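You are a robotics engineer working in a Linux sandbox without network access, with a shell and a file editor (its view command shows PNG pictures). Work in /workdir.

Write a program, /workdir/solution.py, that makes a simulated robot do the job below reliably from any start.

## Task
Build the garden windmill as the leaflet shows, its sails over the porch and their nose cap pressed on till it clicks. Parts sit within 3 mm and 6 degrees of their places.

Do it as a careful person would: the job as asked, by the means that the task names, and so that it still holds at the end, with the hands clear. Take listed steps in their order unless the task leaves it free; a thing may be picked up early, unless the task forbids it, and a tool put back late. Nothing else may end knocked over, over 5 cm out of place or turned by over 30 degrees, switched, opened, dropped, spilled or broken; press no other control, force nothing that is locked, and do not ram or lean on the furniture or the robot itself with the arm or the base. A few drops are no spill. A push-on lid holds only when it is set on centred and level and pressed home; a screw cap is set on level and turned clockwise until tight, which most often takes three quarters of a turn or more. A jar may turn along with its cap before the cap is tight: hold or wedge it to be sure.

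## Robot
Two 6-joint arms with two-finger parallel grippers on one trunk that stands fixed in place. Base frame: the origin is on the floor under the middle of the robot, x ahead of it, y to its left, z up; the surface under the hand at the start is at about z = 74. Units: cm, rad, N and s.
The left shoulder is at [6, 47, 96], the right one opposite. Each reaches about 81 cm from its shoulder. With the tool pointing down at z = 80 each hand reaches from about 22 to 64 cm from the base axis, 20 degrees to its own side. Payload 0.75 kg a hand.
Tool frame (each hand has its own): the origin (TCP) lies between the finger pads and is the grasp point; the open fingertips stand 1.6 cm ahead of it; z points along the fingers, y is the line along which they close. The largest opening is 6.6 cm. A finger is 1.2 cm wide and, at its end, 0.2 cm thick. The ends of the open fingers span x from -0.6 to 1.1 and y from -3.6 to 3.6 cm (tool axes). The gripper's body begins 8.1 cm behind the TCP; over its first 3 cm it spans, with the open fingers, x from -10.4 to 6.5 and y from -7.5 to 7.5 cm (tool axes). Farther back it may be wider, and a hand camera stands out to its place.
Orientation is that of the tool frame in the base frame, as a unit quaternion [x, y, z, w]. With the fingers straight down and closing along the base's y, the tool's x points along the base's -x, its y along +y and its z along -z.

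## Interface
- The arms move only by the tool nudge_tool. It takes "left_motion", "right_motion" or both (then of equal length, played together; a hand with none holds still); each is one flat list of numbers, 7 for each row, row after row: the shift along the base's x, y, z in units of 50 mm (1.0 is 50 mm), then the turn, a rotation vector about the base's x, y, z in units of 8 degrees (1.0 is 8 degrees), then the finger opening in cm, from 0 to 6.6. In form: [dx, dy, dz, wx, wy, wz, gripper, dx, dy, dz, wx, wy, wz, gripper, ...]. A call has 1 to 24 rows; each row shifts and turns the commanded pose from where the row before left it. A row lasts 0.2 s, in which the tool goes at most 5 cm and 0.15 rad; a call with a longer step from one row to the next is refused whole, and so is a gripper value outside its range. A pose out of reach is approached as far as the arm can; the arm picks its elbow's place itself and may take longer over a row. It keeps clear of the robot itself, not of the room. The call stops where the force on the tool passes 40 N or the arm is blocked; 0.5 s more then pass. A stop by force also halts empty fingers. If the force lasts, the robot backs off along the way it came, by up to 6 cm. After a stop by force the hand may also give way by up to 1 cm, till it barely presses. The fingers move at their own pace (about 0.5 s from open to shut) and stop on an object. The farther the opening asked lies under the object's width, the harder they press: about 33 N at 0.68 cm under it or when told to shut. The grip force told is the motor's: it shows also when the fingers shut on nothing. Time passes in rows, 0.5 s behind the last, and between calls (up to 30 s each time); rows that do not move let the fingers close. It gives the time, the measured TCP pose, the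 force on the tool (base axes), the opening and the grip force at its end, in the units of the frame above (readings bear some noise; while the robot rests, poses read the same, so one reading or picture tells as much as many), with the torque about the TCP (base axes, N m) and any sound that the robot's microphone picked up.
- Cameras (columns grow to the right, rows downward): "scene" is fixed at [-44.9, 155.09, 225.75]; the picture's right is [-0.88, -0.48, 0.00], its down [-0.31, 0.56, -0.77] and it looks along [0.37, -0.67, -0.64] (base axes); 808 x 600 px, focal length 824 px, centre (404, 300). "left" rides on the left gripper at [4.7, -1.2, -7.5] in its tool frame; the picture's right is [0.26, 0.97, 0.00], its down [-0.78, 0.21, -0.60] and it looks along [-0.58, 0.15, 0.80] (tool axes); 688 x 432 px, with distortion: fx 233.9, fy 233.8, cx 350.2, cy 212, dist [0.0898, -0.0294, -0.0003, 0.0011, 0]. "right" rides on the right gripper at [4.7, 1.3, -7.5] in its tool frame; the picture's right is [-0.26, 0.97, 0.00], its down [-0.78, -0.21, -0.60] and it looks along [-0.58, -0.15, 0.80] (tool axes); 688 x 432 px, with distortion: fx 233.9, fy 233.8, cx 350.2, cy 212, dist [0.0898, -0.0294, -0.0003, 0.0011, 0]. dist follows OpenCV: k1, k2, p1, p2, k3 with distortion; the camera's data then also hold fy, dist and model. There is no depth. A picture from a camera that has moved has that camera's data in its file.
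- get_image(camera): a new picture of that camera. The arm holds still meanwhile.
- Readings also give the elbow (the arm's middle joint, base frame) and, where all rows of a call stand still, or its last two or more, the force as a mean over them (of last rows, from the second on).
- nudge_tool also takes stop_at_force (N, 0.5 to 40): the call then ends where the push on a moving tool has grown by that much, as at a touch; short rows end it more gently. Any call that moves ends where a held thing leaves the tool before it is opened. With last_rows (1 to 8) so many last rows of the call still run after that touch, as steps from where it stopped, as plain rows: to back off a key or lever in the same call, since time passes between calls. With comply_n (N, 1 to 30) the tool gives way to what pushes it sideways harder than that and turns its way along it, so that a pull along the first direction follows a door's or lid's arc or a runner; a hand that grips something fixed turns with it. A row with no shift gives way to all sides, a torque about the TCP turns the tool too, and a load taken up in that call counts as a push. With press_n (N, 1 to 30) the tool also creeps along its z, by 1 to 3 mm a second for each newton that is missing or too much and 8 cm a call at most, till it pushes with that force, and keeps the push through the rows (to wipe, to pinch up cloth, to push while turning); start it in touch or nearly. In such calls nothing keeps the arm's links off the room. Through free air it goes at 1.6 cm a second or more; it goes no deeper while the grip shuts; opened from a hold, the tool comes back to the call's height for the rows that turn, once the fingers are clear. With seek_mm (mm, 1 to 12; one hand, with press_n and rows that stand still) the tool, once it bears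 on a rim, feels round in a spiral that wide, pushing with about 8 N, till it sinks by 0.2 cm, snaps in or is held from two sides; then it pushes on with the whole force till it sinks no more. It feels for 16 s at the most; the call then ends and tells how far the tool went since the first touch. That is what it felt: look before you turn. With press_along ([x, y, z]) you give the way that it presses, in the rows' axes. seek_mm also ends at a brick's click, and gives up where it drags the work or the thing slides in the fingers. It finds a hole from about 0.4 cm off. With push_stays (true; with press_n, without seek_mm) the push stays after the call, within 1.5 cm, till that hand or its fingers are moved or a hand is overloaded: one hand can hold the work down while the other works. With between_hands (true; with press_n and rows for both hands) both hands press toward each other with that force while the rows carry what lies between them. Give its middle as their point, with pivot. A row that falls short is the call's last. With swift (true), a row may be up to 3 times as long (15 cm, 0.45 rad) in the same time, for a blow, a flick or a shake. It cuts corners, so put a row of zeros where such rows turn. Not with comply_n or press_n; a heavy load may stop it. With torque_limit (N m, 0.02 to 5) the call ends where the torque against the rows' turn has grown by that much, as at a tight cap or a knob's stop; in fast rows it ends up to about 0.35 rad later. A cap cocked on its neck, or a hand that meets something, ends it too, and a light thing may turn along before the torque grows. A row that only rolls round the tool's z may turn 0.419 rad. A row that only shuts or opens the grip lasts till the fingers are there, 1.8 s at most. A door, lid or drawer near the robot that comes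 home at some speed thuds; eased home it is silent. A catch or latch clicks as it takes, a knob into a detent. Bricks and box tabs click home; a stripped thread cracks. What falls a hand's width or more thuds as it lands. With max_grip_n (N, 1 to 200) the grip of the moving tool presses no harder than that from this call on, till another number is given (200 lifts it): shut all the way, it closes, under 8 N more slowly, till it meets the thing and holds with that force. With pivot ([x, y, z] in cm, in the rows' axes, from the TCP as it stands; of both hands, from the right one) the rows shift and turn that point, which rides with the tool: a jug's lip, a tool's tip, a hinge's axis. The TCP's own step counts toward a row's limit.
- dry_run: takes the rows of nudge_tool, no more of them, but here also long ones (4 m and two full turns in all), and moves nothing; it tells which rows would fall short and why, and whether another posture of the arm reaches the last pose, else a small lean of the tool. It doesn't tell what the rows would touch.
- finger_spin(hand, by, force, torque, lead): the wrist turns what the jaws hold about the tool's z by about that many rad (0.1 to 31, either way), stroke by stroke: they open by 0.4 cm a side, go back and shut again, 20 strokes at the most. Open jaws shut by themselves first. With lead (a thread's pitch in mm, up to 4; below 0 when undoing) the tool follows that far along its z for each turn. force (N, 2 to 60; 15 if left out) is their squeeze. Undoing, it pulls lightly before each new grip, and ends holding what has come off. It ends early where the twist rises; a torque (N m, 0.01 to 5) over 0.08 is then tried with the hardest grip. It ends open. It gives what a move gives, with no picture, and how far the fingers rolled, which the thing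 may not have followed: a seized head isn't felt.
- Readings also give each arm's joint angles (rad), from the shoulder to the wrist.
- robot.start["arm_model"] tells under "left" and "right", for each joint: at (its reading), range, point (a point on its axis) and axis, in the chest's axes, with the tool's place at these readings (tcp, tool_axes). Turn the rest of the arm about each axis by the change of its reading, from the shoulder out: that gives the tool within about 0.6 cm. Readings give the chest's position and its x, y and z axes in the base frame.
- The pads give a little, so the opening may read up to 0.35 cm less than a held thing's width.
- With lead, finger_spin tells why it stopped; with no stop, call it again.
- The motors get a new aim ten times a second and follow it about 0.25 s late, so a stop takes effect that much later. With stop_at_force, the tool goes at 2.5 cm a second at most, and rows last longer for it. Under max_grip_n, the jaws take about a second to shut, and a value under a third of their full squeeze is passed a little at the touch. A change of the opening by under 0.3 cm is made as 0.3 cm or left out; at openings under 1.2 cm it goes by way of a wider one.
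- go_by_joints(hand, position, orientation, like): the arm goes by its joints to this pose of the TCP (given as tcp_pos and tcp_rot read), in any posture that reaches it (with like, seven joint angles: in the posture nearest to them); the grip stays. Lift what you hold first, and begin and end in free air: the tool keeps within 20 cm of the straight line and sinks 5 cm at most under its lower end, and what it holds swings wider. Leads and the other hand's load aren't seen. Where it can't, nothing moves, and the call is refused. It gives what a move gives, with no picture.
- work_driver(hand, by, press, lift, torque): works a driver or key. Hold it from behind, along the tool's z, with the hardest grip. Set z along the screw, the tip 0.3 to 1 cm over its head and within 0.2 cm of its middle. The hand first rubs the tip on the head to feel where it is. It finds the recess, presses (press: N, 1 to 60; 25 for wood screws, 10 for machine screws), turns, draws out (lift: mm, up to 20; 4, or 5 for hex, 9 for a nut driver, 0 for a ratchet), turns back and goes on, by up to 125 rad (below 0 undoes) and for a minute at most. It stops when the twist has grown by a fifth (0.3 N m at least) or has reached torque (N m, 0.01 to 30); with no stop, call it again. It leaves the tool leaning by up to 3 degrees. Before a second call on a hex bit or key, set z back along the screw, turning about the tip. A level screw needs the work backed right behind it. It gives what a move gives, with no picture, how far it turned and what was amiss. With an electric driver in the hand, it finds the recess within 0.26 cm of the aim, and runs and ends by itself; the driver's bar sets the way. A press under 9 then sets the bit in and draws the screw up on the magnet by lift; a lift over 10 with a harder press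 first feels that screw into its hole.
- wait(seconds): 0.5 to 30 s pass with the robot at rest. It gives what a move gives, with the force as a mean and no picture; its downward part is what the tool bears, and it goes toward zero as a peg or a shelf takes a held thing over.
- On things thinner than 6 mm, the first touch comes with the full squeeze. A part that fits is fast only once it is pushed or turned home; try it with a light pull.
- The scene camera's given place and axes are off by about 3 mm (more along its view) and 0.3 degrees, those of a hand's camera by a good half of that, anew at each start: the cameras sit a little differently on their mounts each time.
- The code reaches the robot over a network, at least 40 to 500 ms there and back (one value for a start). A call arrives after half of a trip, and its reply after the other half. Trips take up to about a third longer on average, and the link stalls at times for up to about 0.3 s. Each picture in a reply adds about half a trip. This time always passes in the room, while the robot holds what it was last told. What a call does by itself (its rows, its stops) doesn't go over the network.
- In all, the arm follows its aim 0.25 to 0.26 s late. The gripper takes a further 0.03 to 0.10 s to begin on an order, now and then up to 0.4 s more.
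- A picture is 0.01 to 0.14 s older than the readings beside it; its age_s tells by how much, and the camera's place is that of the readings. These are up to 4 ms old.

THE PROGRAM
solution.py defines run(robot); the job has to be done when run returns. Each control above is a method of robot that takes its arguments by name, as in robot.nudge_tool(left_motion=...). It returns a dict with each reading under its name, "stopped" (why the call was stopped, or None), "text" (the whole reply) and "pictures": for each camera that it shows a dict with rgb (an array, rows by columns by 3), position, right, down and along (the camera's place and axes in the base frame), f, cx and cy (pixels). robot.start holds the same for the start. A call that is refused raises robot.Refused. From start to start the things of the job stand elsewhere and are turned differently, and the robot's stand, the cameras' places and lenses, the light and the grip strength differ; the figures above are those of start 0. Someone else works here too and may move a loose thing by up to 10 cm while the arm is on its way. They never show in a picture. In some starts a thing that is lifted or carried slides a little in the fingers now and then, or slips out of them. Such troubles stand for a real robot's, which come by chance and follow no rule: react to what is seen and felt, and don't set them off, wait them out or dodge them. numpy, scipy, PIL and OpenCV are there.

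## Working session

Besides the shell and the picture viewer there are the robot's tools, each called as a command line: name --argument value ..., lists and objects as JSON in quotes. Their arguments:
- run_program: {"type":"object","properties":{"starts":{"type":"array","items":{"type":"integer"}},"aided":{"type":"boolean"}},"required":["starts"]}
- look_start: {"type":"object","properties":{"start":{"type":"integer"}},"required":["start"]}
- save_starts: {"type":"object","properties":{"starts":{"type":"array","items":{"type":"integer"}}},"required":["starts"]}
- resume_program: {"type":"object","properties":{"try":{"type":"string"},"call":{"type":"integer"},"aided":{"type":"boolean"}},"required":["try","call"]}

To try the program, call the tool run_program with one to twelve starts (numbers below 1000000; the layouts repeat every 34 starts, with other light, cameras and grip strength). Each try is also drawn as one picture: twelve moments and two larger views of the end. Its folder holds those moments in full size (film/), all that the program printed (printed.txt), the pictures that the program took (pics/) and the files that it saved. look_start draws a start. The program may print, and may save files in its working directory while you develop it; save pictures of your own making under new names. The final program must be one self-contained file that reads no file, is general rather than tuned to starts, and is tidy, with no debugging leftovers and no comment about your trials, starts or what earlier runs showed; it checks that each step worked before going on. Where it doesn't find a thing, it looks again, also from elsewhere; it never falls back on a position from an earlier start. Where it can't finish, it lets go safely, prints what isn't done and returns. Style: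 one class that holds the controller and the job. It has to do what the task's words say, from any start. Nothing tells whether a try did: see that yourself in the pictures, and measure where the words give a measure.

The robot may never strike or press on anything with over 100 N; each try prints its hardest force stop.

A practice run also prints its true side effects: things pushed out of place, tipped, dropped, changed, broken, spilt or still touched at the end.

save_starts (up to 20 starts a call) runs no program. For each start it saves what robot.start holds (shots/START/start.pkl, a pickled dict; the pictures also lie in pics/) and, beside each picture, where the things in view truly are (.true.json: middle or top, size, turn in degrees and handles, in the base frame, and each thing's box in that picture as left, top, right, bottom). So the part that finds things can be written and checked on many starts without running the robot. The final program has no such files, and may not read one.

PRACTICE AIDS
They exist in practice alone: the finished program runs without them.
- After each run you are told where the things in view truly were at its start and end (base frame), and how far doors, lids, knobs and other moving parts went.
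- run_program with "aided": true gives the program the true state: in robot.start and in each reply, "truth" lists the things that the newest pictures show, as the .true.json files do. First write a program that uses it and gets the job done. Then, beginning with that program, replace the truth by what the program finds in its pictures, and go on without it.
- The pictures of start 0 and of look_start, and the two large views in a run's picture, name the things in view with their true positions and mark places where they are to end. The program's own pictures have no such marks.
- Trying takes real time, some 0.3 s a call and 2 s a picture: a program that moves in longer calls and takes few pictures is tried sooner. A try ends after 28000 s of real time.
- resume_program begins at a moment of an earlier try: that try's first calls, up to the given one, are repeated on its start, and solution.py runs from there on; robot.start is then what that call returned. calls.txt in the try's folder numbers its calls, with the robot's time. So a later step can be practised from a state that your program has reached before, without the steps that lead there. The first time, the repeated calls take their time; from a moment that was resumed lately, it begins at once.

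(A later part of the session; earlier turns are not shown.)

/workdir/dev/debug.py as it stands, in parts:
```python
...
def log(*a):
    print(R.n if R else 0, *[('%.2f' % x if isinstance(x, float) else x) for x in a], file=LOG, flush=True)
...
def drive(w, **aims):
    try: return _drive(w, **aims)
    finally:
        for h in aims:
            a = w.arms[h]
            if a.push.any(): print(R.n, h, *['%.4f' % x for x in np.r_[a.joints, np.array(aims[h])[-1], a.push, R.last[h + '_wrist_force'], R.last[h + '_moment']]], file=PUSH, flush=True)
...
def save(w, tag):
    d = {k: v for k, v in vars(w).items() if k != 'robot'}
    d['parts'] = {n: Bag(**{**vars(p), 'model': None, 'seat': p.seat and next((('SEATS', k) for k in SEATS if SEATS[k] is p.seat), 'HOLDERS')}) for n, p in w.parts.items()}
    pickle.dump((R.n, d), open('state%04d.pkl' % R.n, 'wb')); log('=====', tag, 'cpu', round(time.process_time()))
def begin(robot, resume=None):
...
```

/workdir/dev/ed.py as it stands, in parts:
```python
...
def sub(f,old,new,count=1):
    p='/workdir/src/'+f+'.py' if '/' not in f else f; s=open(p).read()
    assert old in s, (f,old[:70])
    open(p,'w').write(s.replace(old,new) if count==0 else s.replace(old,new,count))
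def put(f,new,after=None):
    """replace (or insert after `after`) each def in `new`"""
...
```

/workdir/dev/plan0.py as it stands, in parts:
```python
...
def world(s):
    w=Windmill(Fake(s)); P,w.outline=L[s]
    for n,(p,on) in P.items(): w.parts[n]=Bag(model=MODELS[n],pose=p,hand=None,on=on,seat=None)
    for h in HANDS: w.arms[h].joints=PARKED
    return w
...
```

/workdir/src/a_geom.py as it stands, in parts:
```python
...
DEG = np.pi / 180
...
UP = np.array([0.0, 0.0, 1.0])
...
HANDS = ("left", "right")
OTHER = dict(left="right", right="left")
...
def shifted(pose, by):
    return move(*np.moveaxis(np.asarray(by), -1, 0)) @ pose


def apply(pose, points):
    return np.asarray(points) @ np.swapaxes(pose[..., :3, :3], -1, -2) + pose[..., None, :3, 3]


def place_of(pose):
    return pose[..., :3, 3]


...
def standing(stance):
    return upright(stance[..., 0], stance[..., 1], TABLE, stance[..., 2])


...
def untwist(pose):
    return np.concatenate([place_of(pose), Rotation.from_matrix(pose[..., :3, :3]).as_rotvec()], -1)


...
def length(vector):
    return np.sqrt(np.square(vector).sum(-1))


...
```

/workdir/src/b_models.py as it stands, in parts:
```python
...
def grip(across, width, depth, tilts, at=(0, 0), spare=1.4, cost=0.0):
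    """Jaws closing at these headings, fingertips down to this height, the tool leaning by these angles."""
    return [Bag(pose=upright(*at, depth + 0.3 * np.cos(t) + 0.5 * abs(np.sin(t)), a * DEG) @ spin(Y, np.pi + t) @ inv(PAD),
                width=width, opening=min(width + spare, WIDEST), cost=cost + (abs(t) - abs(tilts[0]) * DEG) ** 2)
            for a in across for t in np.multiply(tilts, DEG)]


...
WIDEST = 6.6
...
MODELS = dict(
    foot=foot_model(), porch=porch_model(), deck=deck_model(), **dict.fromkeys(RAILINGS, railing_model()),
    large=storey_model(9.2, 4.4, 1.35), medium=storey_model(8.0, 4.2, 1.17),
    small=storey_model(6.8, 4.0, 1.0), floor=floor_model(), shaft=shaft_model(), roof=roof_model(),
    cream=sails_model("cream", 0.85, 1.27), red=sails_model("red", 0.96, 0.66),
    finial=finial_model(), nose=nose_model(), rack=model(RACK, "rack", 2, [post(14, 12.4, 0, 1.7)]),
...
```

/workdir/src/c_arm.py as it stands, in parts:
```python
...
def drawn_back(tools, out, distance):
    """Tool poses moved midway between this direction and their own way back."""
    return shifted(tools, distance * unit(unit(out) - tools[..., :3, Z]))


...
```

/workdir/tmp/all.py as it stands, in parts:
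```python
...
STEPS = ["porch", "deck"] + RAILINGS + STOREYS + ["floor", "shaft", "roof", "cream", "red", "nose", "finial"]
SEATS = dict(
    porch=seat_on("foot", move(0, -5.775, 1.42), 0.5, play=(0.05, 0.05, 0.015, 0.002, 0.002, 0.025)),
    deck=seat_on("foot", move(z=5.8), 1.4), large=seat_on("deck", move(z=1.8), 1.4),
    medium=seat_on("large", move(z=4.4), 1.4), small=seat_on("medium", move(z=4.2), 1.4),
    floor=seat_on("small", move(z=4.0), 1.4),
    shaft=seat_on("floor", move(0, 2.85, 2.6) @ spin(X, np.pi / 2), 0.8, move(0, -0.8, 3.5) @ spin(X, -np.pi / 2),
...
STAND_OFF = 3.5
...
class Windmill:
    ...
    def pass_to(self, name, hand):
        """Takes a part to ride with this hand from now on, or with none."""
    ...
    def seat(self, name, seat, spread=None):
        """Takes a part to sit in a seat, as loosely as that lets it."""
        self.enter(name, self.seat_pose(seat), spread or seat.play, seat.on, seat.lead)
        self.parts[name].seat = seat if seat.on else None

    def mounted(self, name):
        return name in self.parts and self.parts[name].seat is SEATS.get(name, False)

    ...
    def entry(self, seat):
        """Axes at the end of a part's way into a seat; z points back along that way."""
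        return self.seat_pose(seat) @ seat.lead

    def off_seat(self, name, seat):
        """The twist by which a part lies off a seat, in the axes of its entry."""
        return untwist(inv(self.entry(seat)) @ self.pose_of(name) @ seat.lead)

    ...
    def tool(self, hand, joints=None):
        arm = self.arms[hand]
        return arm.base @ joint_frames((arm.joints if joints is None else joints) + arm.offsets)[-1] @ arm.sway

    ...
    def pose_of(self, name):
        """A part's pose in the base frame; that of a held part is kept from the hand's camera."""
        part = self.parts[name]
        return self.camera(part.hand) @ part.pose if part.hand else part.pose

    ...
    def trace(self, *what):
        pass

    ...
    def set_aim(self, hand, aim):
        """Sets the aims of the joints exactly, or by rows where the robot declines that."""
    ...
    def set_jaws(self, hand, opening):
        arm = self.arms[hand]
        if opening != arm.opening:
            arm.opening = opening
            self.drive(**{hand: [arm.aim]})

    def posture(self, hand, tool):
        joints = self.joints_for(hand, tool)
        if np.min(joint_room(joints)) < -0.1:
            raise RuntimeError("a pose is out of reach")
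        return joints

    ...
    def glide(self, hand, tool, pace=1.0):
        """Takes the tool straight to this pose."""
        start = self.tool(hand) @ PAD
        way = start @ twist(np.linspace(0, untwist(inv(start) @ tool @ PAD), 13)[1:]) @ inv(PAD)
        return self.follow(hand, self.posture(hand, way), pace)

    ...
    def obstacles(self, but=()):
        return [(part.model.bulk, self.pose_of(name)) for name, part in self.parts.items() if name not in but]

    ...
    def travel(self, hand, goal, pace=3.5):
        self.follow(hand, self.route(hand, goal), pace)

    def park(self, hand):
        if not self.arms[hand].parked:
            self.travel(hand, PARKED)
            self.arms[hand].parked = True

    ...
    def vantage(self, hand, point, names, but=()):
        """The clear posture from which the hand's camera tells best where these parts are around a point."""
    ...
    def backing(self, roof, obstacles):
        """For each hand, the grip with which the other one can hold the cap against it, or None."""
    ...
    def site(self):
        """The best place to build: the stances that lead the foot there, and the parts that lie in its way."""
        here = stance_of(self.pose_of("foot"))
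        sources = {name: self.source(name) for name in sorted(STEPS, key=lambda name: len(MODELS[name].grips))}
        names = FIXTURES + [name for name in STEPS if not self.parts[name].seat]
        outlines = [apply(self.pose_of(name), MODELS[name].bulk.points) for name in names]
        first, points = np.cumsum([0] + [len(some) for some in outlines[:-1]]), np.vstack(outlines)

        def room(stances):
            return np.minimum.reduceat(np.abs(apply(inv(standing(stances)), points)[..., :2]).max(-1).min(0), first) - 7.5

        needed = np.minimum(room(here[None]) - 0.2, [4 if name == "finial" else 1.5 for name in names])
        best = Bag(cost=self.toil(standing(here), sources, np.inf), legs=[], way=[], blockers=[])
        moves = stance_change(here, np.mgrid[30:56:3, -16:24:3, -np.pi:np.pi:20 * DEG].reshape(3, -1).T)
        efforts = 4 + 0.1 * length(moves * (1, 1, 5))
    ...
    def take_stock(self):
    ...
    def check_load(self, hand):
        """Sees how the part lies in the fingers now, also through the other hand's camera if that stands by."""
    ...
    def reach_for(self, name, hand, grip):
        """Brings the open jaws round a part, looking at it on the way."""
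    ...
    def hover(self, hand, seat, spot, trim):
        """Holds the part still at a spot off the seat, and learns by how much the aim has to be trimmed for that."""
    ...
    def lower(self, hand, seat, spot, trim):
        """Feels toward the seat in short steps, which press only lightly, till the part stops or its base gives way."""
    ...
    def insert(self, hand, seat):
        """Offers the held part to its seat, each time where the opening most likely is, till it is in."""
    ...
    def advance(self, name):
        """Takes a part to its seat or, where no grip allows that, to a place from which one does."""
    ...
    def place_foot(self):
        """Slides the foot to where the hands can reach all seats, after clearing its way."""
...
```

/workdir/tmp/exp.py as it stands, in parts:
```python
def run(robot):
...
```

```bash
cd /workdir; cat src/h_job.py; cat dev/debug.py; cat tmp/exp.py; cat dev/lib.py dev/mk.sh dev/lg.sh dev/ed.py
```

```text
    # ------------------------------------------------------------ handling parts

    def survey(self):
        """Pictures of the whole table from both hands."""
        views = []
        for x, y, heading, pitch in OUTLOOKS:
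            for hand, side in zip(HANDS, (1, -1)):
                tool = upright(x, side * y, 106, side * heading * DEG) @ spin(Y, np.pi - pitch * DEG)
                self.travel(hand, solve_joints(inv(SHOULDERS[hand]) @ tool))
                views.append(self.snap(hand))
        return views

    def take_stock(self):
        views = self.survey()
        self.anchor_cameras(views)
        for name in SEARCH_ORDER:
            self.discover(views, name)
        self.learn_from(views, [name for name in self.parts if name != "leaflet"])
        for name, turns in LOOKALIKES.items():
            self.face_right_way(views, name, turns)

    def check_load(self, hand):
        """Sees how the part lies in the fingers now, also through the other hand's camera if that stands by."""
        name, pad = self.arms[hand].load, inv(self.hold(hand)) @ PAD
        self.loosen(name, (0.01, 0.003, 0.01, 0.003 / self.arms[hand].grip.width, 0.005, 0.001), pad)
        if self.arms[hand].width < self.arms[hand].grip.width - 0.35:
            raise RuntimeError(f"the {name} has left the hand")
        for eye in (hand, OTHER[hand]):
            if not self.arms[eye].parked:
                self.look(eye, **{name: (SLIP, pad)})

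    def clamp(self, name, hand, grip):
        """Shuts the jaws on a part, which they centre and square up between them."""
        self.set_jaws(hand, 0)
        self.arms[hand].grip = grip
        if abs(self.arms[hand].width - grip.width + 0.1) > 0.3:
            raise RuntimeError(f"the jaws missed the {name}")
        self.pass_to(name, hand)
        pad = grip.pose @ PAD
        self.loosen(name, (0.03, 0.2, 0.03, 0.05, 0.01, 0.05), pad)
        motion = np.zeros((6, len(self.doubt)))
        motion[:, self.slots[name]] = adjoint(inv(pad))
        motion[:, self.slots[hand, "mount"]] = adjoint(inv(self.parts[name].pose @ pad))
        self.pin(motion, untwist(inv(PAD) @ self.hold(hand) @ pad), (9, 0.04, 9, 0.005 + 0.03 / grip.width, 9, 0.008))

    def reach_for(self, name, hand, grip):
        """Brings the open jaws round a part, looking at it on the way."""
        arm, upset = self.arms[hand], {}
        arm.opening = WIDEST
        self.travel(hand, self.posture(hand, drawn_back(self.pose_of(name) @ grip.pose, UP, STAND_OFF)))
        if not self.mounted(name):
            upset[name] = NUDGE, inv(self.pose_of(name)) @ move(*place_of(self.pose_of(name)))
            self.loosen(name, np.multiply(NUDGE, 0.1), upset[name][1])
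        if name not in self.look(hand, **upset).found:
            raise RuntimeError(f"the {name} is not where it was")
        arm.opening = grip.opening
        self.glide(hand, drawn_back(self.pose_of(name) @ grip.pose, UP, 1.0))
        self.edge_to(hand, self.posture(hand, self.pose_of(name) @ grip.pose))
        if name not in self.look(hand).found:
            raise RuntimeError(f"the {name} is not where it was")
        self.trace("at grip", untwist(inv(self.pose_of(name) @ grip.pose @ PAD) @ self.tool(hand) @ PAD))

    def pick(self, name, hand, grip):
        base = self.parts[name].on
        self.park(OTHER[hand])
        self.reach_for(name, hand, grip)
        self.clamp(name, hand, grip)
        if base:
            self.loosen(base, (0.1, 0.1, 0.005, 0.001, 0.001, 0.015))
        self.glide(hand, shifted(self.tool(hand), LIFT * UP), 0.7)
        self.check_load(hand)
        self.trace("held", self.arms[hand].width, untwist(inv(PAD) @ self.hold(hand) @ grip.pose @ PAD))

    def over_seat(self, hand, seat, offset):
        """The tool's pose that holds its part so far off a seat, in the axes of its entry."""
        return shifted(self.seat_pose(seat), self.entry(seat)[:3, :3] @ offset) @ inv(self.hold(hand))

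    def hover(self, hand, seat, spot, trim):
        """Holds the part still at a spot off the seat, and learns by how much the aim has to be trimmed for that."""
        name = self.arms[hand].load
        for _ in range(4):
            if spot[Z] > seat.rim:
                self.poise(hand, self.over_seat(hand, seat, spot + trim), 0.5 * self.entry(seat)[:3, Z])
            else:
                self.edge_to(hand, self.posture(hand, self.over_seat(hand, seat, spot + trim)))
            trim -= 0.5 * np.clip(self.off_seat(name, seat)[:3] - spot, -0.3, 0.3) * (spot[Z] > seat.rim)
            self.check_load(hand)
            off = self.off_seat(name, seat)
            self.trace("hover", spot, off, trim)
            if (np.abs(off - np.r_[spot, 0, 0, 0]) < np.add(seat.play, (0.03, 0.03, 0.13, 0.02, 0.02, 0.01))).all():
                return

    def lower(self, hand, seat, spot, trim):
        """Feels toward the seat in short steps, which press only lightly, till the part stops or its base gives way."""
        name, start, stalls = self.arms[hand].load, self.entry(seat), 0
        off = self.off_seat(name, seat)
        while stalls < 2 and off[Z] > (0.08 if seat.yields else -0.25):
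            aside = spot[:2] if off[Z] > min(seat.rim, 1.2) - 0.25 else off[:2]
            offset = np.r_[aside, off[Z] - (0.25 if seat.yields else 0.35) - 0.15 * stalls]
            self.edge_to(hand, self.posture(hand, self.over_seat(hand, seat, offset + trim)))
            if seat.yields and self.off_seat(name, seat)[Z] < seat.rim - 0.15:
                for base in self.chain(seat.on):
                    self.loosen(base, (0.015, 0.015, 0.04, 0.01, 0.01, 0.005))
                self.check_load(hand)
            before, off = off, self.off_seat(name, seat)
            stalls = stalls + 1 if before[Z] - off[Z] < 0.1 else 0
            self.trace("lower", off, place_of(inv(start) @ self.entry(seat)))
            if place_of(inv(start) @ self.entry(seat))[Z] < -0.3:
                break
        return off

    def insert(self, hand, seat):
        """Offers the held part to its seat, each time where the opening most likely is, till it is in."""
        name, trim, height = self.arms[hand].load, np.zeros(3), seat.rim + 0.25
        guesses = self.random.normal(size=(500, 2)) * self.random.choice([0.05, 0.1, 0.16], (500, 1))
        guesses[0] = 0
        weights = np.ones(len(guesses))
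        for attempt in range(14):
            if attempt == 2 or attempt == 0 and seat.on == "shaft":
                self.travel(OTHER[hand], self.vantage(OTHER[hand], place_of(self.entry(seat)), [name, seat.on]))
                self.check_load(hand)
            spot = np.r_[guesses[(fits_in(guesses[:, None] - guesses, 0.03) @ weights).argmax() * (attempt > 2)], height]
            self.hover(hand, seat, spot, trim)
            off = self.lower(hand, seat, spot, trim)
            if off[Z] < 0.25:
                return
            weights *= 1 - 0.8 * fits_in(guesses - off[:2], 0.02)
            height = min(off[Z] + 0.4, seat.rim + 0.25)
            self.settle()
            self.edge_to(hand, self.posture(hand, self.over_seat(hand, seat, np.r_[off[:2], height] + trim)), True)
        raise RuntimeError(f"the {name} does not go in")

    def let_go(self, hand, out):
        arm = self.arms[hand]
        self.pass_to(arm.load, None)
        arm.push[:] = 0
        self.set_aim(hand, self.aims(hand, arm.joints, 0))
        self.set_jaws(hand, arm.grip.opening)
        self.glide(hand, drawn_back(self.tool(hand), out, STAND_OFF))
        self.set_jaws(hand, WIDEST)

    def confirm(self, hand, name, seat):
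        """Sees whether a part that has been let go sits in its seat."""
        self.settle()
        self.enter(name, self.seat_pose(seat), np.add(seat.play, (0.07, 0.07, 0.12, 0.02, 0.02, 0.02)), seat.on, seat.lead)
        found = name in self.look(hand, **{name: (JOLT, seat.lead)}).found
        if not self.arms[OTHER[hand]].parked:
            found |= name in self.look(OTHER[hand]).found
        off = self.off_seat(name, seat)
        self.trace("left", name, found, off)
        if not found or seat.on and (length(off[:3]) > 0.25 or length(off[3:]) > 5 * DEG):
            raise RuntimeError(f"the {name} does not sit right")
        self.parts[name].seat = seat if seat.on else None

    def carry(self, name, plan, seat):
        hand = plan.hand
        self.trace("plan", name, "to", seat.on, hand, plan.cost, plan.grip.width, plan.grip.pose[Z, X])
        self.relabel(name, MODELS[name].likes[plan.start])
        self.pick(name, hand, plan.grip)
        self.travel(hand, self.posture(hand, self.over_seat(hand, seat, (seat.rim + 2) * UP)), 2.5)
        self.check_load(hand)
        self.glide(hand, self.over_seat(hand, seat, (seat.rim + 1) * UP))
        self.insert(hand, seat)
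        self.let_go(hand, self.entry(seat)[:3, Z])
        self.confirm(hand, name, seat)

    def set_aside(self, name, keep_off=()):
        """Takes a part, or first what lies on it, to a place where it is out of the way."""
        name = self.pile(name)[-1]
        spots = self.free_spots(name, keep_off)
        plan = self.choose(self.source(name), spots)
        if not plan:
            raise RuntimeError(f"no hand can take the {name} away")
        self.carry(name, plan, spots.seats[plan.end])

    def advance(self, name):
        """Takes a part to its seat or, where no grip allows that, to a place from which one does."""
        if len(self.pile(name)) > 1:
            return self.set_aside(name)
        source, goal = self.source(name), self.goal(name, [SEATS[name]])
        for relays in range(3):
            stations = [source, *(self.free_spots(name) for _ in range(relays)), goal]
            plan = self.choose(*stations)
            if plan:
                return self.carry(name, plan, stations[1].seats[plan.end])
        raise RuntimeError(f"no hand can take the {name} to its place")

    def slide_foot(self, there):
        """Drags the foot by its peg toward a stance, as far as one grip allows. It is too heavy to lift."""
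        here = stance_of(self.pose_of("foot"))
        change = stance_change(here, there)
        way = here + np.linspace(0, change, int(length(change * SCRAPE) / 1.2) + 2)
        station = self.station("foot", standing(way))
        while True:
            counts = np.isfinite(station.table).cumprod(1).sum(1)
            costs = np.where(np.isfinite(station.table), station.table, 0).max(1) - counts
            side, number = divmod(costs.argmin(), costs.shape[1])
            if counts[side, number] < 2:
                raise RuntimeError("no hand can slide the foot")
            if all(self.has_room(station, side, k, number) for k in range(counts[side, number])):
                break
        hand, grip, effort = HANDS[side], station.thing.grips[number], 4.0
        self.park(OTHER[hand])
        self.reach_for("foot", hand, grip)
        self.clamp("foot", hand, grip)
        targets = list(way[1:counts[side, number]])
        while targets and effort < 22:
            here = stance_of(self.pose_of("foot"))
            miss = stance_change(here, targets[0]) * SCRAPE
            if length(miss) < (1.2 if len(targets) > 1 else 0.6):
                targets.pop(0)
                continue
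            self.arms[hand].push[[0, 1, 5]] = effort * unit(miss) * SCRAPE
            self.drive(**{hand: [self.aims(hand, self.posture(hand, standing(targets[0]) @ inv(self.hold(hand))), 0)] * 2})
            gone = stance_change(here, stance_of(self.pose_of("foot"))) * SCRAPE @ unit(miss)
            effort += np.clip(0.8 - 1.2 * gone / length(miss), -1.5, 1)
            self.trace("slide", miss, gone, effort, self.arms[hand].width, untwist(inv(standing(stance_of(self.pose_of("foot")))) @ self.pose_of("foot"))[2:5])
        self.let_go(hand, UP)
        self.enter("foot", standing(stance_of(self.pose_of("foot"))), NUDGE)
        if "foot" not in self.look(hand).found:
            raise RuntimeError("the foot is not where it was left")

    def place_foot(self):
        """Slides the foot to where the hands can reach all seats, after clearing its way."""
        for _ in range(4):
            site = self.site()
            self.trace("site", stance_of(self.pose_of("foot")), site.legs, site.blockers, site.cost)
            if not site.legs:
                return
            for name in site.blockers:
                self.set_aside(name, site.way[::3])
            for leg in np.repeat(site.legs, 3, axis=0):
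                if length(stance_change(stance_of(self.pose_of("foot")), leg) * SCRAPE) > 1.8:
                    self.slide_foot(leg)

    def press_home(self, hand):
        """Presses the nose on till it clicks, while the other hand holds the cap against it."""
        other, along = OTHER[hand], -self.entry(SEATS["nose"])[:3, Z]
        plan = self.backing(self.pose_of("roof"), self.obstacles())[HANDS.index(hand)]
        if not plan:
            raise RuntimeError("no hand can hold the cap")
        self.reach_for("roof", other, plan.grip)
        self.set_jaws(other, 0)
        homes, trims, force = {side: self.tool(side) for side in HANDS}, dict.fromkeys(HANDS, 0), 0
        for _ in range(70):
            gone = {side: place_of(self.tool(side) - homes[side]) for side in HANDS}
            sunk = (gone[hand] - gone[other]) @ along
            self.trace("press", force, sunk, gone[hand] @ self.pose_of("roof")[:3, :3], gone[other] @ self.pose_of("roof")[:3, :3])
            force += 1.0 * (max(length(gone[other]), length(gone[hand] - sunk * along)) < 0.25)
            aims = {}
            for side, sign in ((hand, 1), (other, -1)):
                self.arms[side].push[:3] = sign * force * along
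                due = self.posture(side, shifted(homes[side], along * sunk * (sign > 0)))
                miss = due - self.arms[side].joints
                trims[side] += 0.7 * (miss - np.clip(miss, -0.002, 0.002))
                aims[side] = [self.aims(side, due, 0) + trims[side]]
            if "click" in self.drive(**aims)["text"] or force > 32:
                break


# ---- dev harness
import pickle, time, os, traceback
np.set_printoptions(precision=2, suppress=True, linewidth=220)
class Counted:
    def __init__(s, r, n=0): s.r, s.n, s.start, s.Refused, s.last = r, n, r.start, r.Refused, r.start
    truth = (); watch = ()
    def __getattr__(s, k):
        def f(**kw):
            s.n += 1
            out = getattr(s.r, k)(**kw)
            if k != 'get_image': s.last = out
            elif 'truth' in out: s.truth = out['truth']
            for l in out['text'].split('\n'):
                if k != 'get_image' and not l.startswith(('time', 'left_', 'right_', 'chest', 'left joints', 'right joints')): log('NOTE', l[:160])
            return out
        return f
LOG = open('log.txt', 'w'); R = None
def log(*a):
    print(R.n if R else 0, *[('%.2f' % x if isinstance(x, float) else x) for x in a], file=LOG, flush=True)
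Windmill.trace = lambda s, *a: (a[0] != 'cand' or R.n > 40) and log(*a)
_look, _snap = Windmill.look, Windmill.snap
def look(w, hand, *a, **k):
    v = _look(w, hand, *a, **k); v.pose = w.camera(hand)
    pts = [(n, visible_edges(v, w.scene(v, n, w.pose_of(n))).pixels.astype(np.float32), f.quality) for n, f in v.fits.items() if f]
    pickle.dump(dict(pts=pts, pose=v.pose, f=v.f, centre=v.centre, light=v.light, hand=hand, arm=Bag(**{**vars(w.arms[hand]),'view':None}), free=cv2.imencode('.png', v.free)[1],
                     parts={n: w.pose_of(n) for n in w.parts}), open('v%04d.pkl' % R.n, 'wb'))
    log('  look', hand, ' '.join('%s:%d' % (n[:3] + n[8:], f.quality * 100) for n, f in v.fits.items() if f))
    for n in R.watch:
        if n in w.parts and R.truth:
            m = w.parts[n].model; c = apply(w.pose_of(n), [(m.low + m.high) / 2])[0]; t = min(R.truth, key=lambda t: length(t['centre'] - c))
            if length(t['centre'] - c) < 2.5: log('    true', t['name'][-8:], t['centre'], t['yaw'], t['tilt'], t['foot_top_z'], 'err', c - t['centre'])
    return v
def snap(w, hand):
    v = _snap(w, hand); cv2.imwrite('v%04d.jpg' % R.n, v.rgb[..., ::-1], [cv2.IMWRITE_JPEG_QUALITY, 95, cv2.IMWRITE_JPEG_SAMPLING_FACTOR, cv2.IMWRITE_JPEG_SAMPLING_FACTOR_444]); return v
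Windmill.look, Windmill.snap = look, snap
_edge = Windmill.edge_to; EDGE = open('edge.txt', 'w')
def edge(w, hand, joints, *a):
    arm = w.arms[hand]; start, before = arm.joints.copy(), arm.aim.copy(); out = _edge(w, hand, joints, *a)
    print(R.n, hand, (arm.load or 'none').split()[0], traceback.extract_stack()[-2].name, *['%.5f' % x for x in np.r_[start, joints, arm.joints, before, arm.aim]], file=EDGE, flush=True); return out
Windmill.edge_to = edge
_drive = Windmill.drive; PUSH = open('push.txt', 'w')
def drive(w, **aims):
    try: return _drive(w, **aims)
    finally:
        for h in aims:
            a = w.arms[h]
            if a.push.any(): print(R.n, h, *['%.4f' % x for x in np.r_[a.joints, np.array(aims[h])[-1], a.push, R.last[h + '_wrist_force'], R.last[h + '_moment']]], file=PUSH, flush=True)
Windmill.drive = drive
def save(w, tag):
    d = {k: v for k, v in vars(w).items() if k != 'robot'}
    d['parts'] = {n: Bag(**{**vars(p), 'model': None, 'seat': p.seat and next((('SEATS', k) for k in SEATS if SEATS[k] is p.seat), 'HOLDERS')}) for n, p in w.parts.items()}
    pickle.dump((R.n, d), open('state%04d.pkl' % R.n, 'wb')); log('=====', tag, 'cpu', round(time.process_time()))
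def begin(robot, resume=None):
    global R
    R = Counted(robot)
    if not resume or 'arm_model' in robot.start and robot.start.get('time', 1) == 0: return Windmill(R)
    if isinstance(resume, list):
        def miss(f):
            arms = pickle.load(open(f, 'rb'))[1]['arms']
            if 'left_tcp_pos' in robot.start: return sum(length(place_of(SHOULDERS[h] @ joint_frames(arms[h].joints)[-1]) - robot.start[h + '_tcp_pos']) for h in HANDS)
            return sum(length(place_of(SHOULDERS[h] @ joint_frames(arms[h].joints)[-1] @ arms[h].told_mount) - p['position']) for h, p in robot.start['pictures'].items() if h in HANDS)
        resume = min(['/workdir/runs/%s_start%s/state%04d.pkl' % (*r.split('_')[:2], int(r.split('_')[2])) for r in resume], key=miss)
    R.which = int(resume.split('_start')[1].split('/')[0])
    w = Windmill.__new__(Windmill); R.n, d = pickle.load(open(resume, 'rb')); vars(w).update(d); w.robot = R
    w.failures = getattr(w, 'failures', [])
    for a in w.arms.values(): a.push = np.resize(a.push, 6)
    for n, p in w.parts.items():
        if hasattr(p, 'seated'): p.seat = 'SEATS' if p.seated else 'HOLDERS' if p.on in FIXTURES else None; del p.seated
        p.model, p.seat = MODELS[n], p.seat and (SEATS[p.seat[1]] if isinstance(p.seat, tuple) else globals()[p.seat][n])
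    return w
def run(robot):
    w=begin(robot,['032_33_635'])
    n='red'
    for _ in range(3):
        if w.mounted(n): break
        save(w,n); w.advance(n)
    _insert=w.insert
    def insert(hand,seat):
        if seat.on!='shaft': return _insert(hand,seat)
        w.travel(OTHER[hand], w.vantage(OTHER[hand], place_of(w.entry(seat)), ['nose', seat.on])); w.check_load(hand)
        trim=np.zeros(3); spot=(seat.rim+.25)*UP
        w.hover(hand,seat,spot,trim); save(w,'hovering'); w.lower(hand,seat,spot,trim); save(w,'lowered'); raise RuntimeError('stop')
    try:
        for _ in range(3): save(w,'nose'); w.advance('nose')
    except RuntimeError as e: log('FAIL',e)
import os
os.environ.setdefault('OPENBLAS_NUM_THREADS','1')
import glob,pickle,time,sys,json
exec(compile(''.join(open(f).read() for f in sorted(glob.glob('/workdir/src/*.py'))),'/workdir/tmp/all.py','exec'))
open('/workdir/tmp/all.py','w').write(''.join(open(f).read() for f in sorted(glob.glob('/workdir/src/*.py'))))
np.set_printoptions(precision=2,suppress=True,linewidth=200)
def sdir(s): return glob.glob(f'/workdir/runs/01[567]_start{s}')[0]
def sheet(ims,cols,size,name='/workdir/tmp/a.png'):
    out=[]
    for im in ims:
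        s=min(size[0]/im.shape[1],size[1]/im.shape[0]); im=cv2.resize(im,None,fx=s,fy=s,interpolation=cv2.INTER_AREA)
        out.append(cv2.copyMakeBorder(im,0,max(0,size[1]-im.shape[0]),0,max(0,size[0]-im.shape[1]),0)[:size[1],:size[0]])
    while len(out)%cols: out.append(np.zeros_like(out[0]))
    cv2.imwrite(name,np.vstack([np.hstack(out[i:i+cols]) for i in range(0,len(out),cols)]))
def draw(rgb,pts,box=None,scale=2,label=''):
    """pts: list of (pixels, weights)"""
    if box is None: box=np.array([0,0,rgb.shape[1],rgb.shape[0]])
    box=np.array(box)
    im=cv2.resize(rgb[box[1]:box[3],box[0]:box[2],::-1],None,fx=scale,fy=scale,interpolation=cv2.INTER_CUBIC)
    for uv,w in pts:
        for i,p in enumerate((uv-box[:2]+.5)*scale-.5):
            cv2.circle(im,tuple(int(round(v*16)) for v in p),16,(255,255,0) if w is None or w[i]>0.25 else (255,0,255),-1,cv2.LINE_AA,4)
    cv2.putText(im,label,(4,18),0,.6,(0,255,0),2)
    return im
TRUE={'windmill foot':'foot','porch':'porch','stage deck':'deck','white railing':'railing','large thatched storey':'large','medium thatched storey':'medium','small thatched storey':'small','green cap floor':'floor','windshaft':'shaft','cap roof':'roof','cream sail pair':'cream','red sail pair':'red','red finial':'finial','yellow nose cap':'nose','nose cap':'nose'}
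class Fake:
    def __init__(s,n):
        s.start=pickle.load(open(f'/workdir/shots/{n}/start.pkl','rb')); s.k={'left':0,'right':0}; s.n=n; s.truth={}
    def get_image(s,camera):
        r=pickle.load(open(f'{sdir(s.n)}/{camera}{s.k[camera]}.pkl','rb')); s.k[camera]+=1
        for t in r['truth']:
            s.truth[TRUE.get(t['name'],t['name'])]=upright(*t['centre'][:2],t['foot_top_z'][0],t['yaw']*DEG)
            if t['name'] not in TRUE: s.other=t
        return r
def overlay(w,v,scale=2,box=None,label='',names=None):
    pts=[]; v.pose=w.camera(v.hand,v.joints)
    for n in names or w.parts:
        e=visible_edges(v,w.scene(v,n,w.pose_of(n)))
        if len(e.pixels)>3: pts.append((e.pixels,edge_strength(v,e,1).max(1)))
    return draw(v.rgb,pts,box,scale,label)
def state(run,call=None):
    d='/workdir/runs/'+run.replace('_','_start'); f=d+'/state%04d.pkl'%call if call else sorted(glob.glob(d+'/state*.pkl'))[-1]
    w=Windmill.__new__(Windmill); n,d=pickle.load(open(f,'rb')); vars(w).update(d)
    w.failures = getattr(w, 'failures', [])
    for a in w.arms.values(): a.push = np.resize(a.push, 6)
    for n, p in w.parts.items():
        if hasattr(p, 'seated'): p.seat = 'SEATS' if p.seated else 'HOLDERS' if p.on in FIXTURES else None; del p.seated
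        p.model, p.seat = MODELS[n], p.seat and (SEATS[p.seat[1]] if isinstance(p.seat, tuple) else globals()[p.seat][n])
    return w
def why(w,st,show=10):
    names=[next((n for n,m in MODELS.items() if m.bulk is o[0]),'?') for o in st.obstacles]
    for i in np.argsort(st.table.ravel())[:show]:
        h,k,g=np.unravel_index(i,st.table.shape); G=st.thing.grips[g]; hand=HANDS[h]
        if np.isinf(st.table[h,k,g]): break
        Q=w.joints_for(hand,drawn_back(st.tools[k,g],st.out,np.array([0,.4,1])[:,None]*STAND_OFF))
        c={n:w.clearance(hand,Q,hand_balls(G.opening),o,True).min() for n,o in [('-',[]),('self',[(st.thing.bulk,st.poses[k])])]+[(n,[o]) for n,o in zip(names,st.obstacles)]}
        n=min(c,key=c.get); print(hand,k,'w',G.width,'tilt',round(np.arcsin(G.pose[Z,X])/DEG),'cost %.2f'%st.table[h,k,g],n,round(c[n],2),Q[0])
#!/bin/sh
# mk.sh [extra files]: solution.py = src + extras
cd /workdir && cat src/*.py "$@" > solution.py && python -c "import ast;ast.parse(open('/workdir/solution.py').read())"
#!/bin/sh
# lg.sh RUN_START : one line per step
for r in "$@"; do echo "## $r"; awk '/=====/{if(s)print s; s=$1" "$3" "($4~/^[0-9]/?$4:"")":"} / plan /{s=s" "$(NF-3)" c"$(NF-2)" w"$(NF-1)" t"$NF" "} / hover /{s=s"h"} / lower /{s=s"."} / upset /{s=s"U"} / left .*(True|False)/{sub(/.*(True|False)/,"");s=s" "$0} /FAIL|NOTE|refused|Error|TROUBLE/{s=s"\n   "substr($0,1,150)"\n   "} END{print s}' /workdir/runs/$(echo $r | sed 's/_/_start/')/log.txt; done
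import re
def sub(f,old,new,count=1):
    p='/workdir/src/'+f+'.py' if '/' not in f else f; s=open(p).read()
    assert old in s, (f,old[:70])
    open(p,'w').write(s.replace(old,new) if count==0 else s.replace(old,new,count))
def put(f,new,after=None):
    """replace (or insert after `after`) each def in `new`"""
    p='/workdir/src/'+f+'.py'; s=open(p).read()
    ind=re.match(r'\n*( *)',new).group(1)
    def span(name):
        m=re.search(r'^(%s@\w+\n)?%sdef %s\(.*?(?=^%s\S|^\S|\Z)'%(ind,ind,name,ind),s,re.S|re.M)
        return m and m.span()
    for m in re.finditer(r'^(?:%s@\w+\n)?%sdef (\w+)\(.*?(?=^%s\S|\Z)'%(ind,ind,ind),new,re.S|re.M):
        name=m.group(1); body=m.group(0).rstrip()+('\n\n' if ind else '\n\n\n'); sp=span(name)
        if sp: s=s[:sp[0]]+body+s[sp[1]:]
        else:
            e=span(after)[1] if after else len(s); s=s[:e]+body+s[e:]
        after=name
    open(p,'w').write(s)
def drop(f,name,ind='    '):
    p='/workdir/src/'+f+'.py'; s=open(p).read()
    m=re.search(r'^(%s@\w+\n)?%sdef %s\(.*?(?=^%s\S|^\S|\Z)'%(ind,ind,name,ind),s,re.S|re.M)
    open(p,'w').write(s[:m.start()]+s[m.end():])
```

```bash
cd /workdir/dev; cat plan0.py plan2.py; cat > /tmp/prof.py <<'EOF'
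import sys; sys.path.insert(0,'/workdir/dev')
from plan0 import *
import cProfile,pstats
w=world(4)
cProfile.run('w.site()','/tmp/p.out'); pstats.Stats('/tmp/p.out').sort_stats('cumtime').print_stats(22)
EOF
python /tmp/prof.py | cut -c1-150 | tail -32
```

```text
from lib import *
L=pickle.load(open('/workdir/tmp/layouts.pkl','rb'))
def world(s):
    w=Windmill(Fake(s)); P,w.outline=L[s]
    for n,(p,on) in P.items(): w.parts[n]=Bag(model=MODELS[n],pose=p,hand=None,on=on,seat=None)
    for h in HANDS: w.arms[h].joints=PARKED
    return w
if __name__=='__main__':
    w=world(int(sys.argv[1])); t=time.time()
    S={n:w.source(n,w.obstacles(['foot']+STEPS)) for n in STEPS[::-1]}
    print('          ',*['%4d'%a for a in range(-180,180,20)])
    for x in (36,42,48,54):
      for y in (-12,-5,2,9):
        print('%3d %3d   '%(x,y),*['%4.0f'%w.toil(upright(x,y,TABLE,a*DEG),S,40) for a in range(-180,180,20)])
    print(time.time()-t)
from plan0 import *
for s in range(int(sys.argv[1]),34,2):
    w=world(s); t=time.time()
    if 'nose' not in w.parts: w.parts['nose']=Bag(model=MODELS['nose'],pose=upright(30,-30,TABLE,0),hand=None,on=None,seat=None)
    for n in RAILINGS+['shaft']: w.parts[n].seat=HOLDERS[n]
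    b=w.site(); f=lambda a:'(%d %d %d)'%(a[0],a[1],wrap(a[2])/DEG)
    print(s,f(stance_of(w.pose_of('foot'))),'->',b.legs and f(b.legs[-1]),len(b.legs),b.blockers,'%.1f'%b.cost,'rack',f(stance_of(w.pose_of('rack'))),'%.0fs'%(time.time()-t),flush=True)
Mon Jan  4 00:38:13 2027    /tmp/p.out

         33199043 function calls in 72.088 seconds

   Ordered by: cumulative time
   List reduced from 165 to 22 due to restriction <22>

   ncalls  tottime  percall  cumtime  percall filename:lineno(function)
        1    0.000    0.000   72.088   72.088 {built-in method builtins.exec}
        1    0.000    0.000   72.088   72.088 <string>:1(<module>)
        1    0.388    0.388   72.088   72.088 /workdir/tmp/all.py:1509(site)
     1001    0.330    0.000   50.915    0.051 /workdir/tmp/all.py:1490(toil)
     8297    0.460    0.000   45.303    0.005 /workdir/tmp/all.py:1445(choose)
    16007    0.031    0.000   44.370    0.003 {built-in method builtins.all}
    39562    0.072    0.000   44.352    0.001 /workdir/tmp/all.py:1461(<genexpr>)
    23555    0.527    0.000   44.280    0.002 /workdir/tmp/all.py:1433(has_room)
    21870    0.451    0.000   37.462    0.002 /workdir/tmp/all.py:1320(clearance)
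    43740    7.257    0.000   27.343    0.001 /workdir/tmp/all.py:442(gaps)
  2273872   22.223    0.000   22.223    0.000 {method 'reduce' of 'numpy.ufunc' objects}
     5833    1.971    0.000   19.613    0.003 /workdir/tmp/all.py:1517(room)
   664575    0.335    0.000   16.461    0.000 {method 'max' of 'numpy.ndarray' objects}
    65610    0.727    0.000    8.768    0.000 /workdir/tmp/all.py:1310(arm_balls)
   552210    6.570    0.000    7.568    0.000 /workdir/tmp/all.py:49(apply)
    35170    0.456    0.000    6.143    0.000 /workdir/tmp/all.py:980(joints_for)
    65610    1.607    0.000    5.681    0.000 /workdir/tmp/all.py:332(joint_frames)
     6650    0.317    0.000    5.188    0.001 /workdir/tmp/all.py:1412(station)
   472810    3.428    0.000    4.893    0.000 /workdir/tmp/all.py:32(spin)
    13300    0.249    0.000    4.636    0.000 /workdir/tmp/all.py:1406(strain)
    35170    2.164    0.000    4.554    0.000 /workdir/tmp/all.py:340(solve_joints)
```

```bash
cd /workdir/dev && python - <<'EOF'
from ed import *
sub('g_plan','''        outlines = [apply(self.pose_of(name), MODELS[name].bulk.points) for name in names]
''','''        outlines = [apply(self.pose_of(name), MODELS[name].bulk.points) * (1, 1, 0) for name in names]
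        outlines = [some[np.unique(some.round(), axis=0, return_index=True)[1]] for some in outlines]
''')
sub('g_plan','''            return np.minimum.reduceat(np.abs(apply(inv(standing(stances)), points)[..., :2]).max(-1).min(0), first) - 7.5
''','''            x, y, _ = np.abs(apply(inv(standing(stances)), points)).T
            return np.minimum.reduceat(np.maximum(x, y).min(1), first) - 7.5
''')
put('h_job','''
    def let_go(self, hand, out):
        arm = self.arms[hand]
        if arm.load:
            self.pass_to(arm.load, None)
        arm.push[:] = 0
        self.set_aim(hand, self.aims(hand, arm.joints, 0))
        self.set_jaws(hand, arm.grip.opening)
        self.glide(hand, drawn_back(self.tool(hand), out, STAND_OFF))
        self.set_jaws(hand, WIDEST)

    def press_home(self, hand):
        """Presses the nose on till it clicks, while the other hand holds the cap against it."""
        other, along = OTHER[hand], -self.entry(SEATS["nose"])[:3, Z]
        plan = self.backing(self.pose_of("roof"), self.obstacles())[HANDS.index(hand)]
        if not plan:
            raise RuntimeError("no hand can hold the cap")
        self.reach_for("roof", other, plan.grip)
        self.arms[other].grip = plan.grip
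        self.set_jaws(other, 0)
        homes, trims = {side: self.tool(side) for side in HANDS}, dict.fromkeys(HANDS, 0)
        force, rise, clicked = 0.0, 1.0, False
        for turn in range(120):
            gone = {side: place_of(self.tool(side) - homes[side]) for side in HANDS}
            sunk = (gone[hand] - gone[other]) @ along
            self.trace("press", force, sunk, gone[hand] @ self.pose_of("roof")[:3, :3], gone[other] @ self.pose_of("roof")[:3, :3],
                       *[untwist(inv(homes[side]) @ self.tool(side))[3:] / DEG for side in (hand, other)])
            if rise < 0 and force == 0:
                break
            force = max(0.0, force + rise * (max(length(gone[other]), length(gone[hand] - sunk * along)) < 0.25 or rise < 0))
            aims = {}
            for side, sign in ((hand, 1), (other, -1)):
                self.arms[side].push[:3] = sign * force * along
                due = self.posture(side, shifted(homes[side], along * sunk * (sign > 0)))
                miss = due - self.arms[side].joints
                trims[side] += 0.7 * (miss - np.clip(miss, -0.002, 0.002))
                aims[side] = [self.aims(side, due, 0) + trims[side]]
            clicked |= "click" in self.drive(**aims)["text"]
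            if clicked or force > 32 or turn > 70:
                rise = -2.0
        return clicked
''')
EOF
cd /workdir; cat > tmp/exp.py <<'EOF'
def run(robot):
    w=begin(robot)
    _insert=w.insert
    def insert(hand,seat):
        if seat is not SEATS['nose']: return _insert(hand,seat)
        w.travel(OTHER[hand], w.vantage(OTHER[hand], place_of(w.entry(seat)), ['nose', seat.on])); w.check_load(hand)
        trim=np.zeros(3); spot=(seat.rim+.25)*UP
        w.hover(hand,seat,spot,trim); w.lower(hand,seat,spot,trim); save(w,'lowered')
        log('CLICKED', w.press_home(hand)); w.check_load(hand); log('off',w.off_seat('nose',seat))
        w.let_go(OTHER[hand],UP)
    w.insert=insert
    try:
        w.take_stock(); save(w,'site')
        w.place_foot()
        for n in STEPS[1:2]+STEPS[10:]:
            for _ in range(4):
                if w.mounted(n): break
                save(w,n); w.advance(n)
        for h in HANDS: w.park(h)
    except Exception as e: log('FAIL',e,traceback.format_exc()[-600:])
    save(w,'end')
EOF
dev/mk.sh dev/debug.py tmp/exp.py
```

```text
(no output)
```

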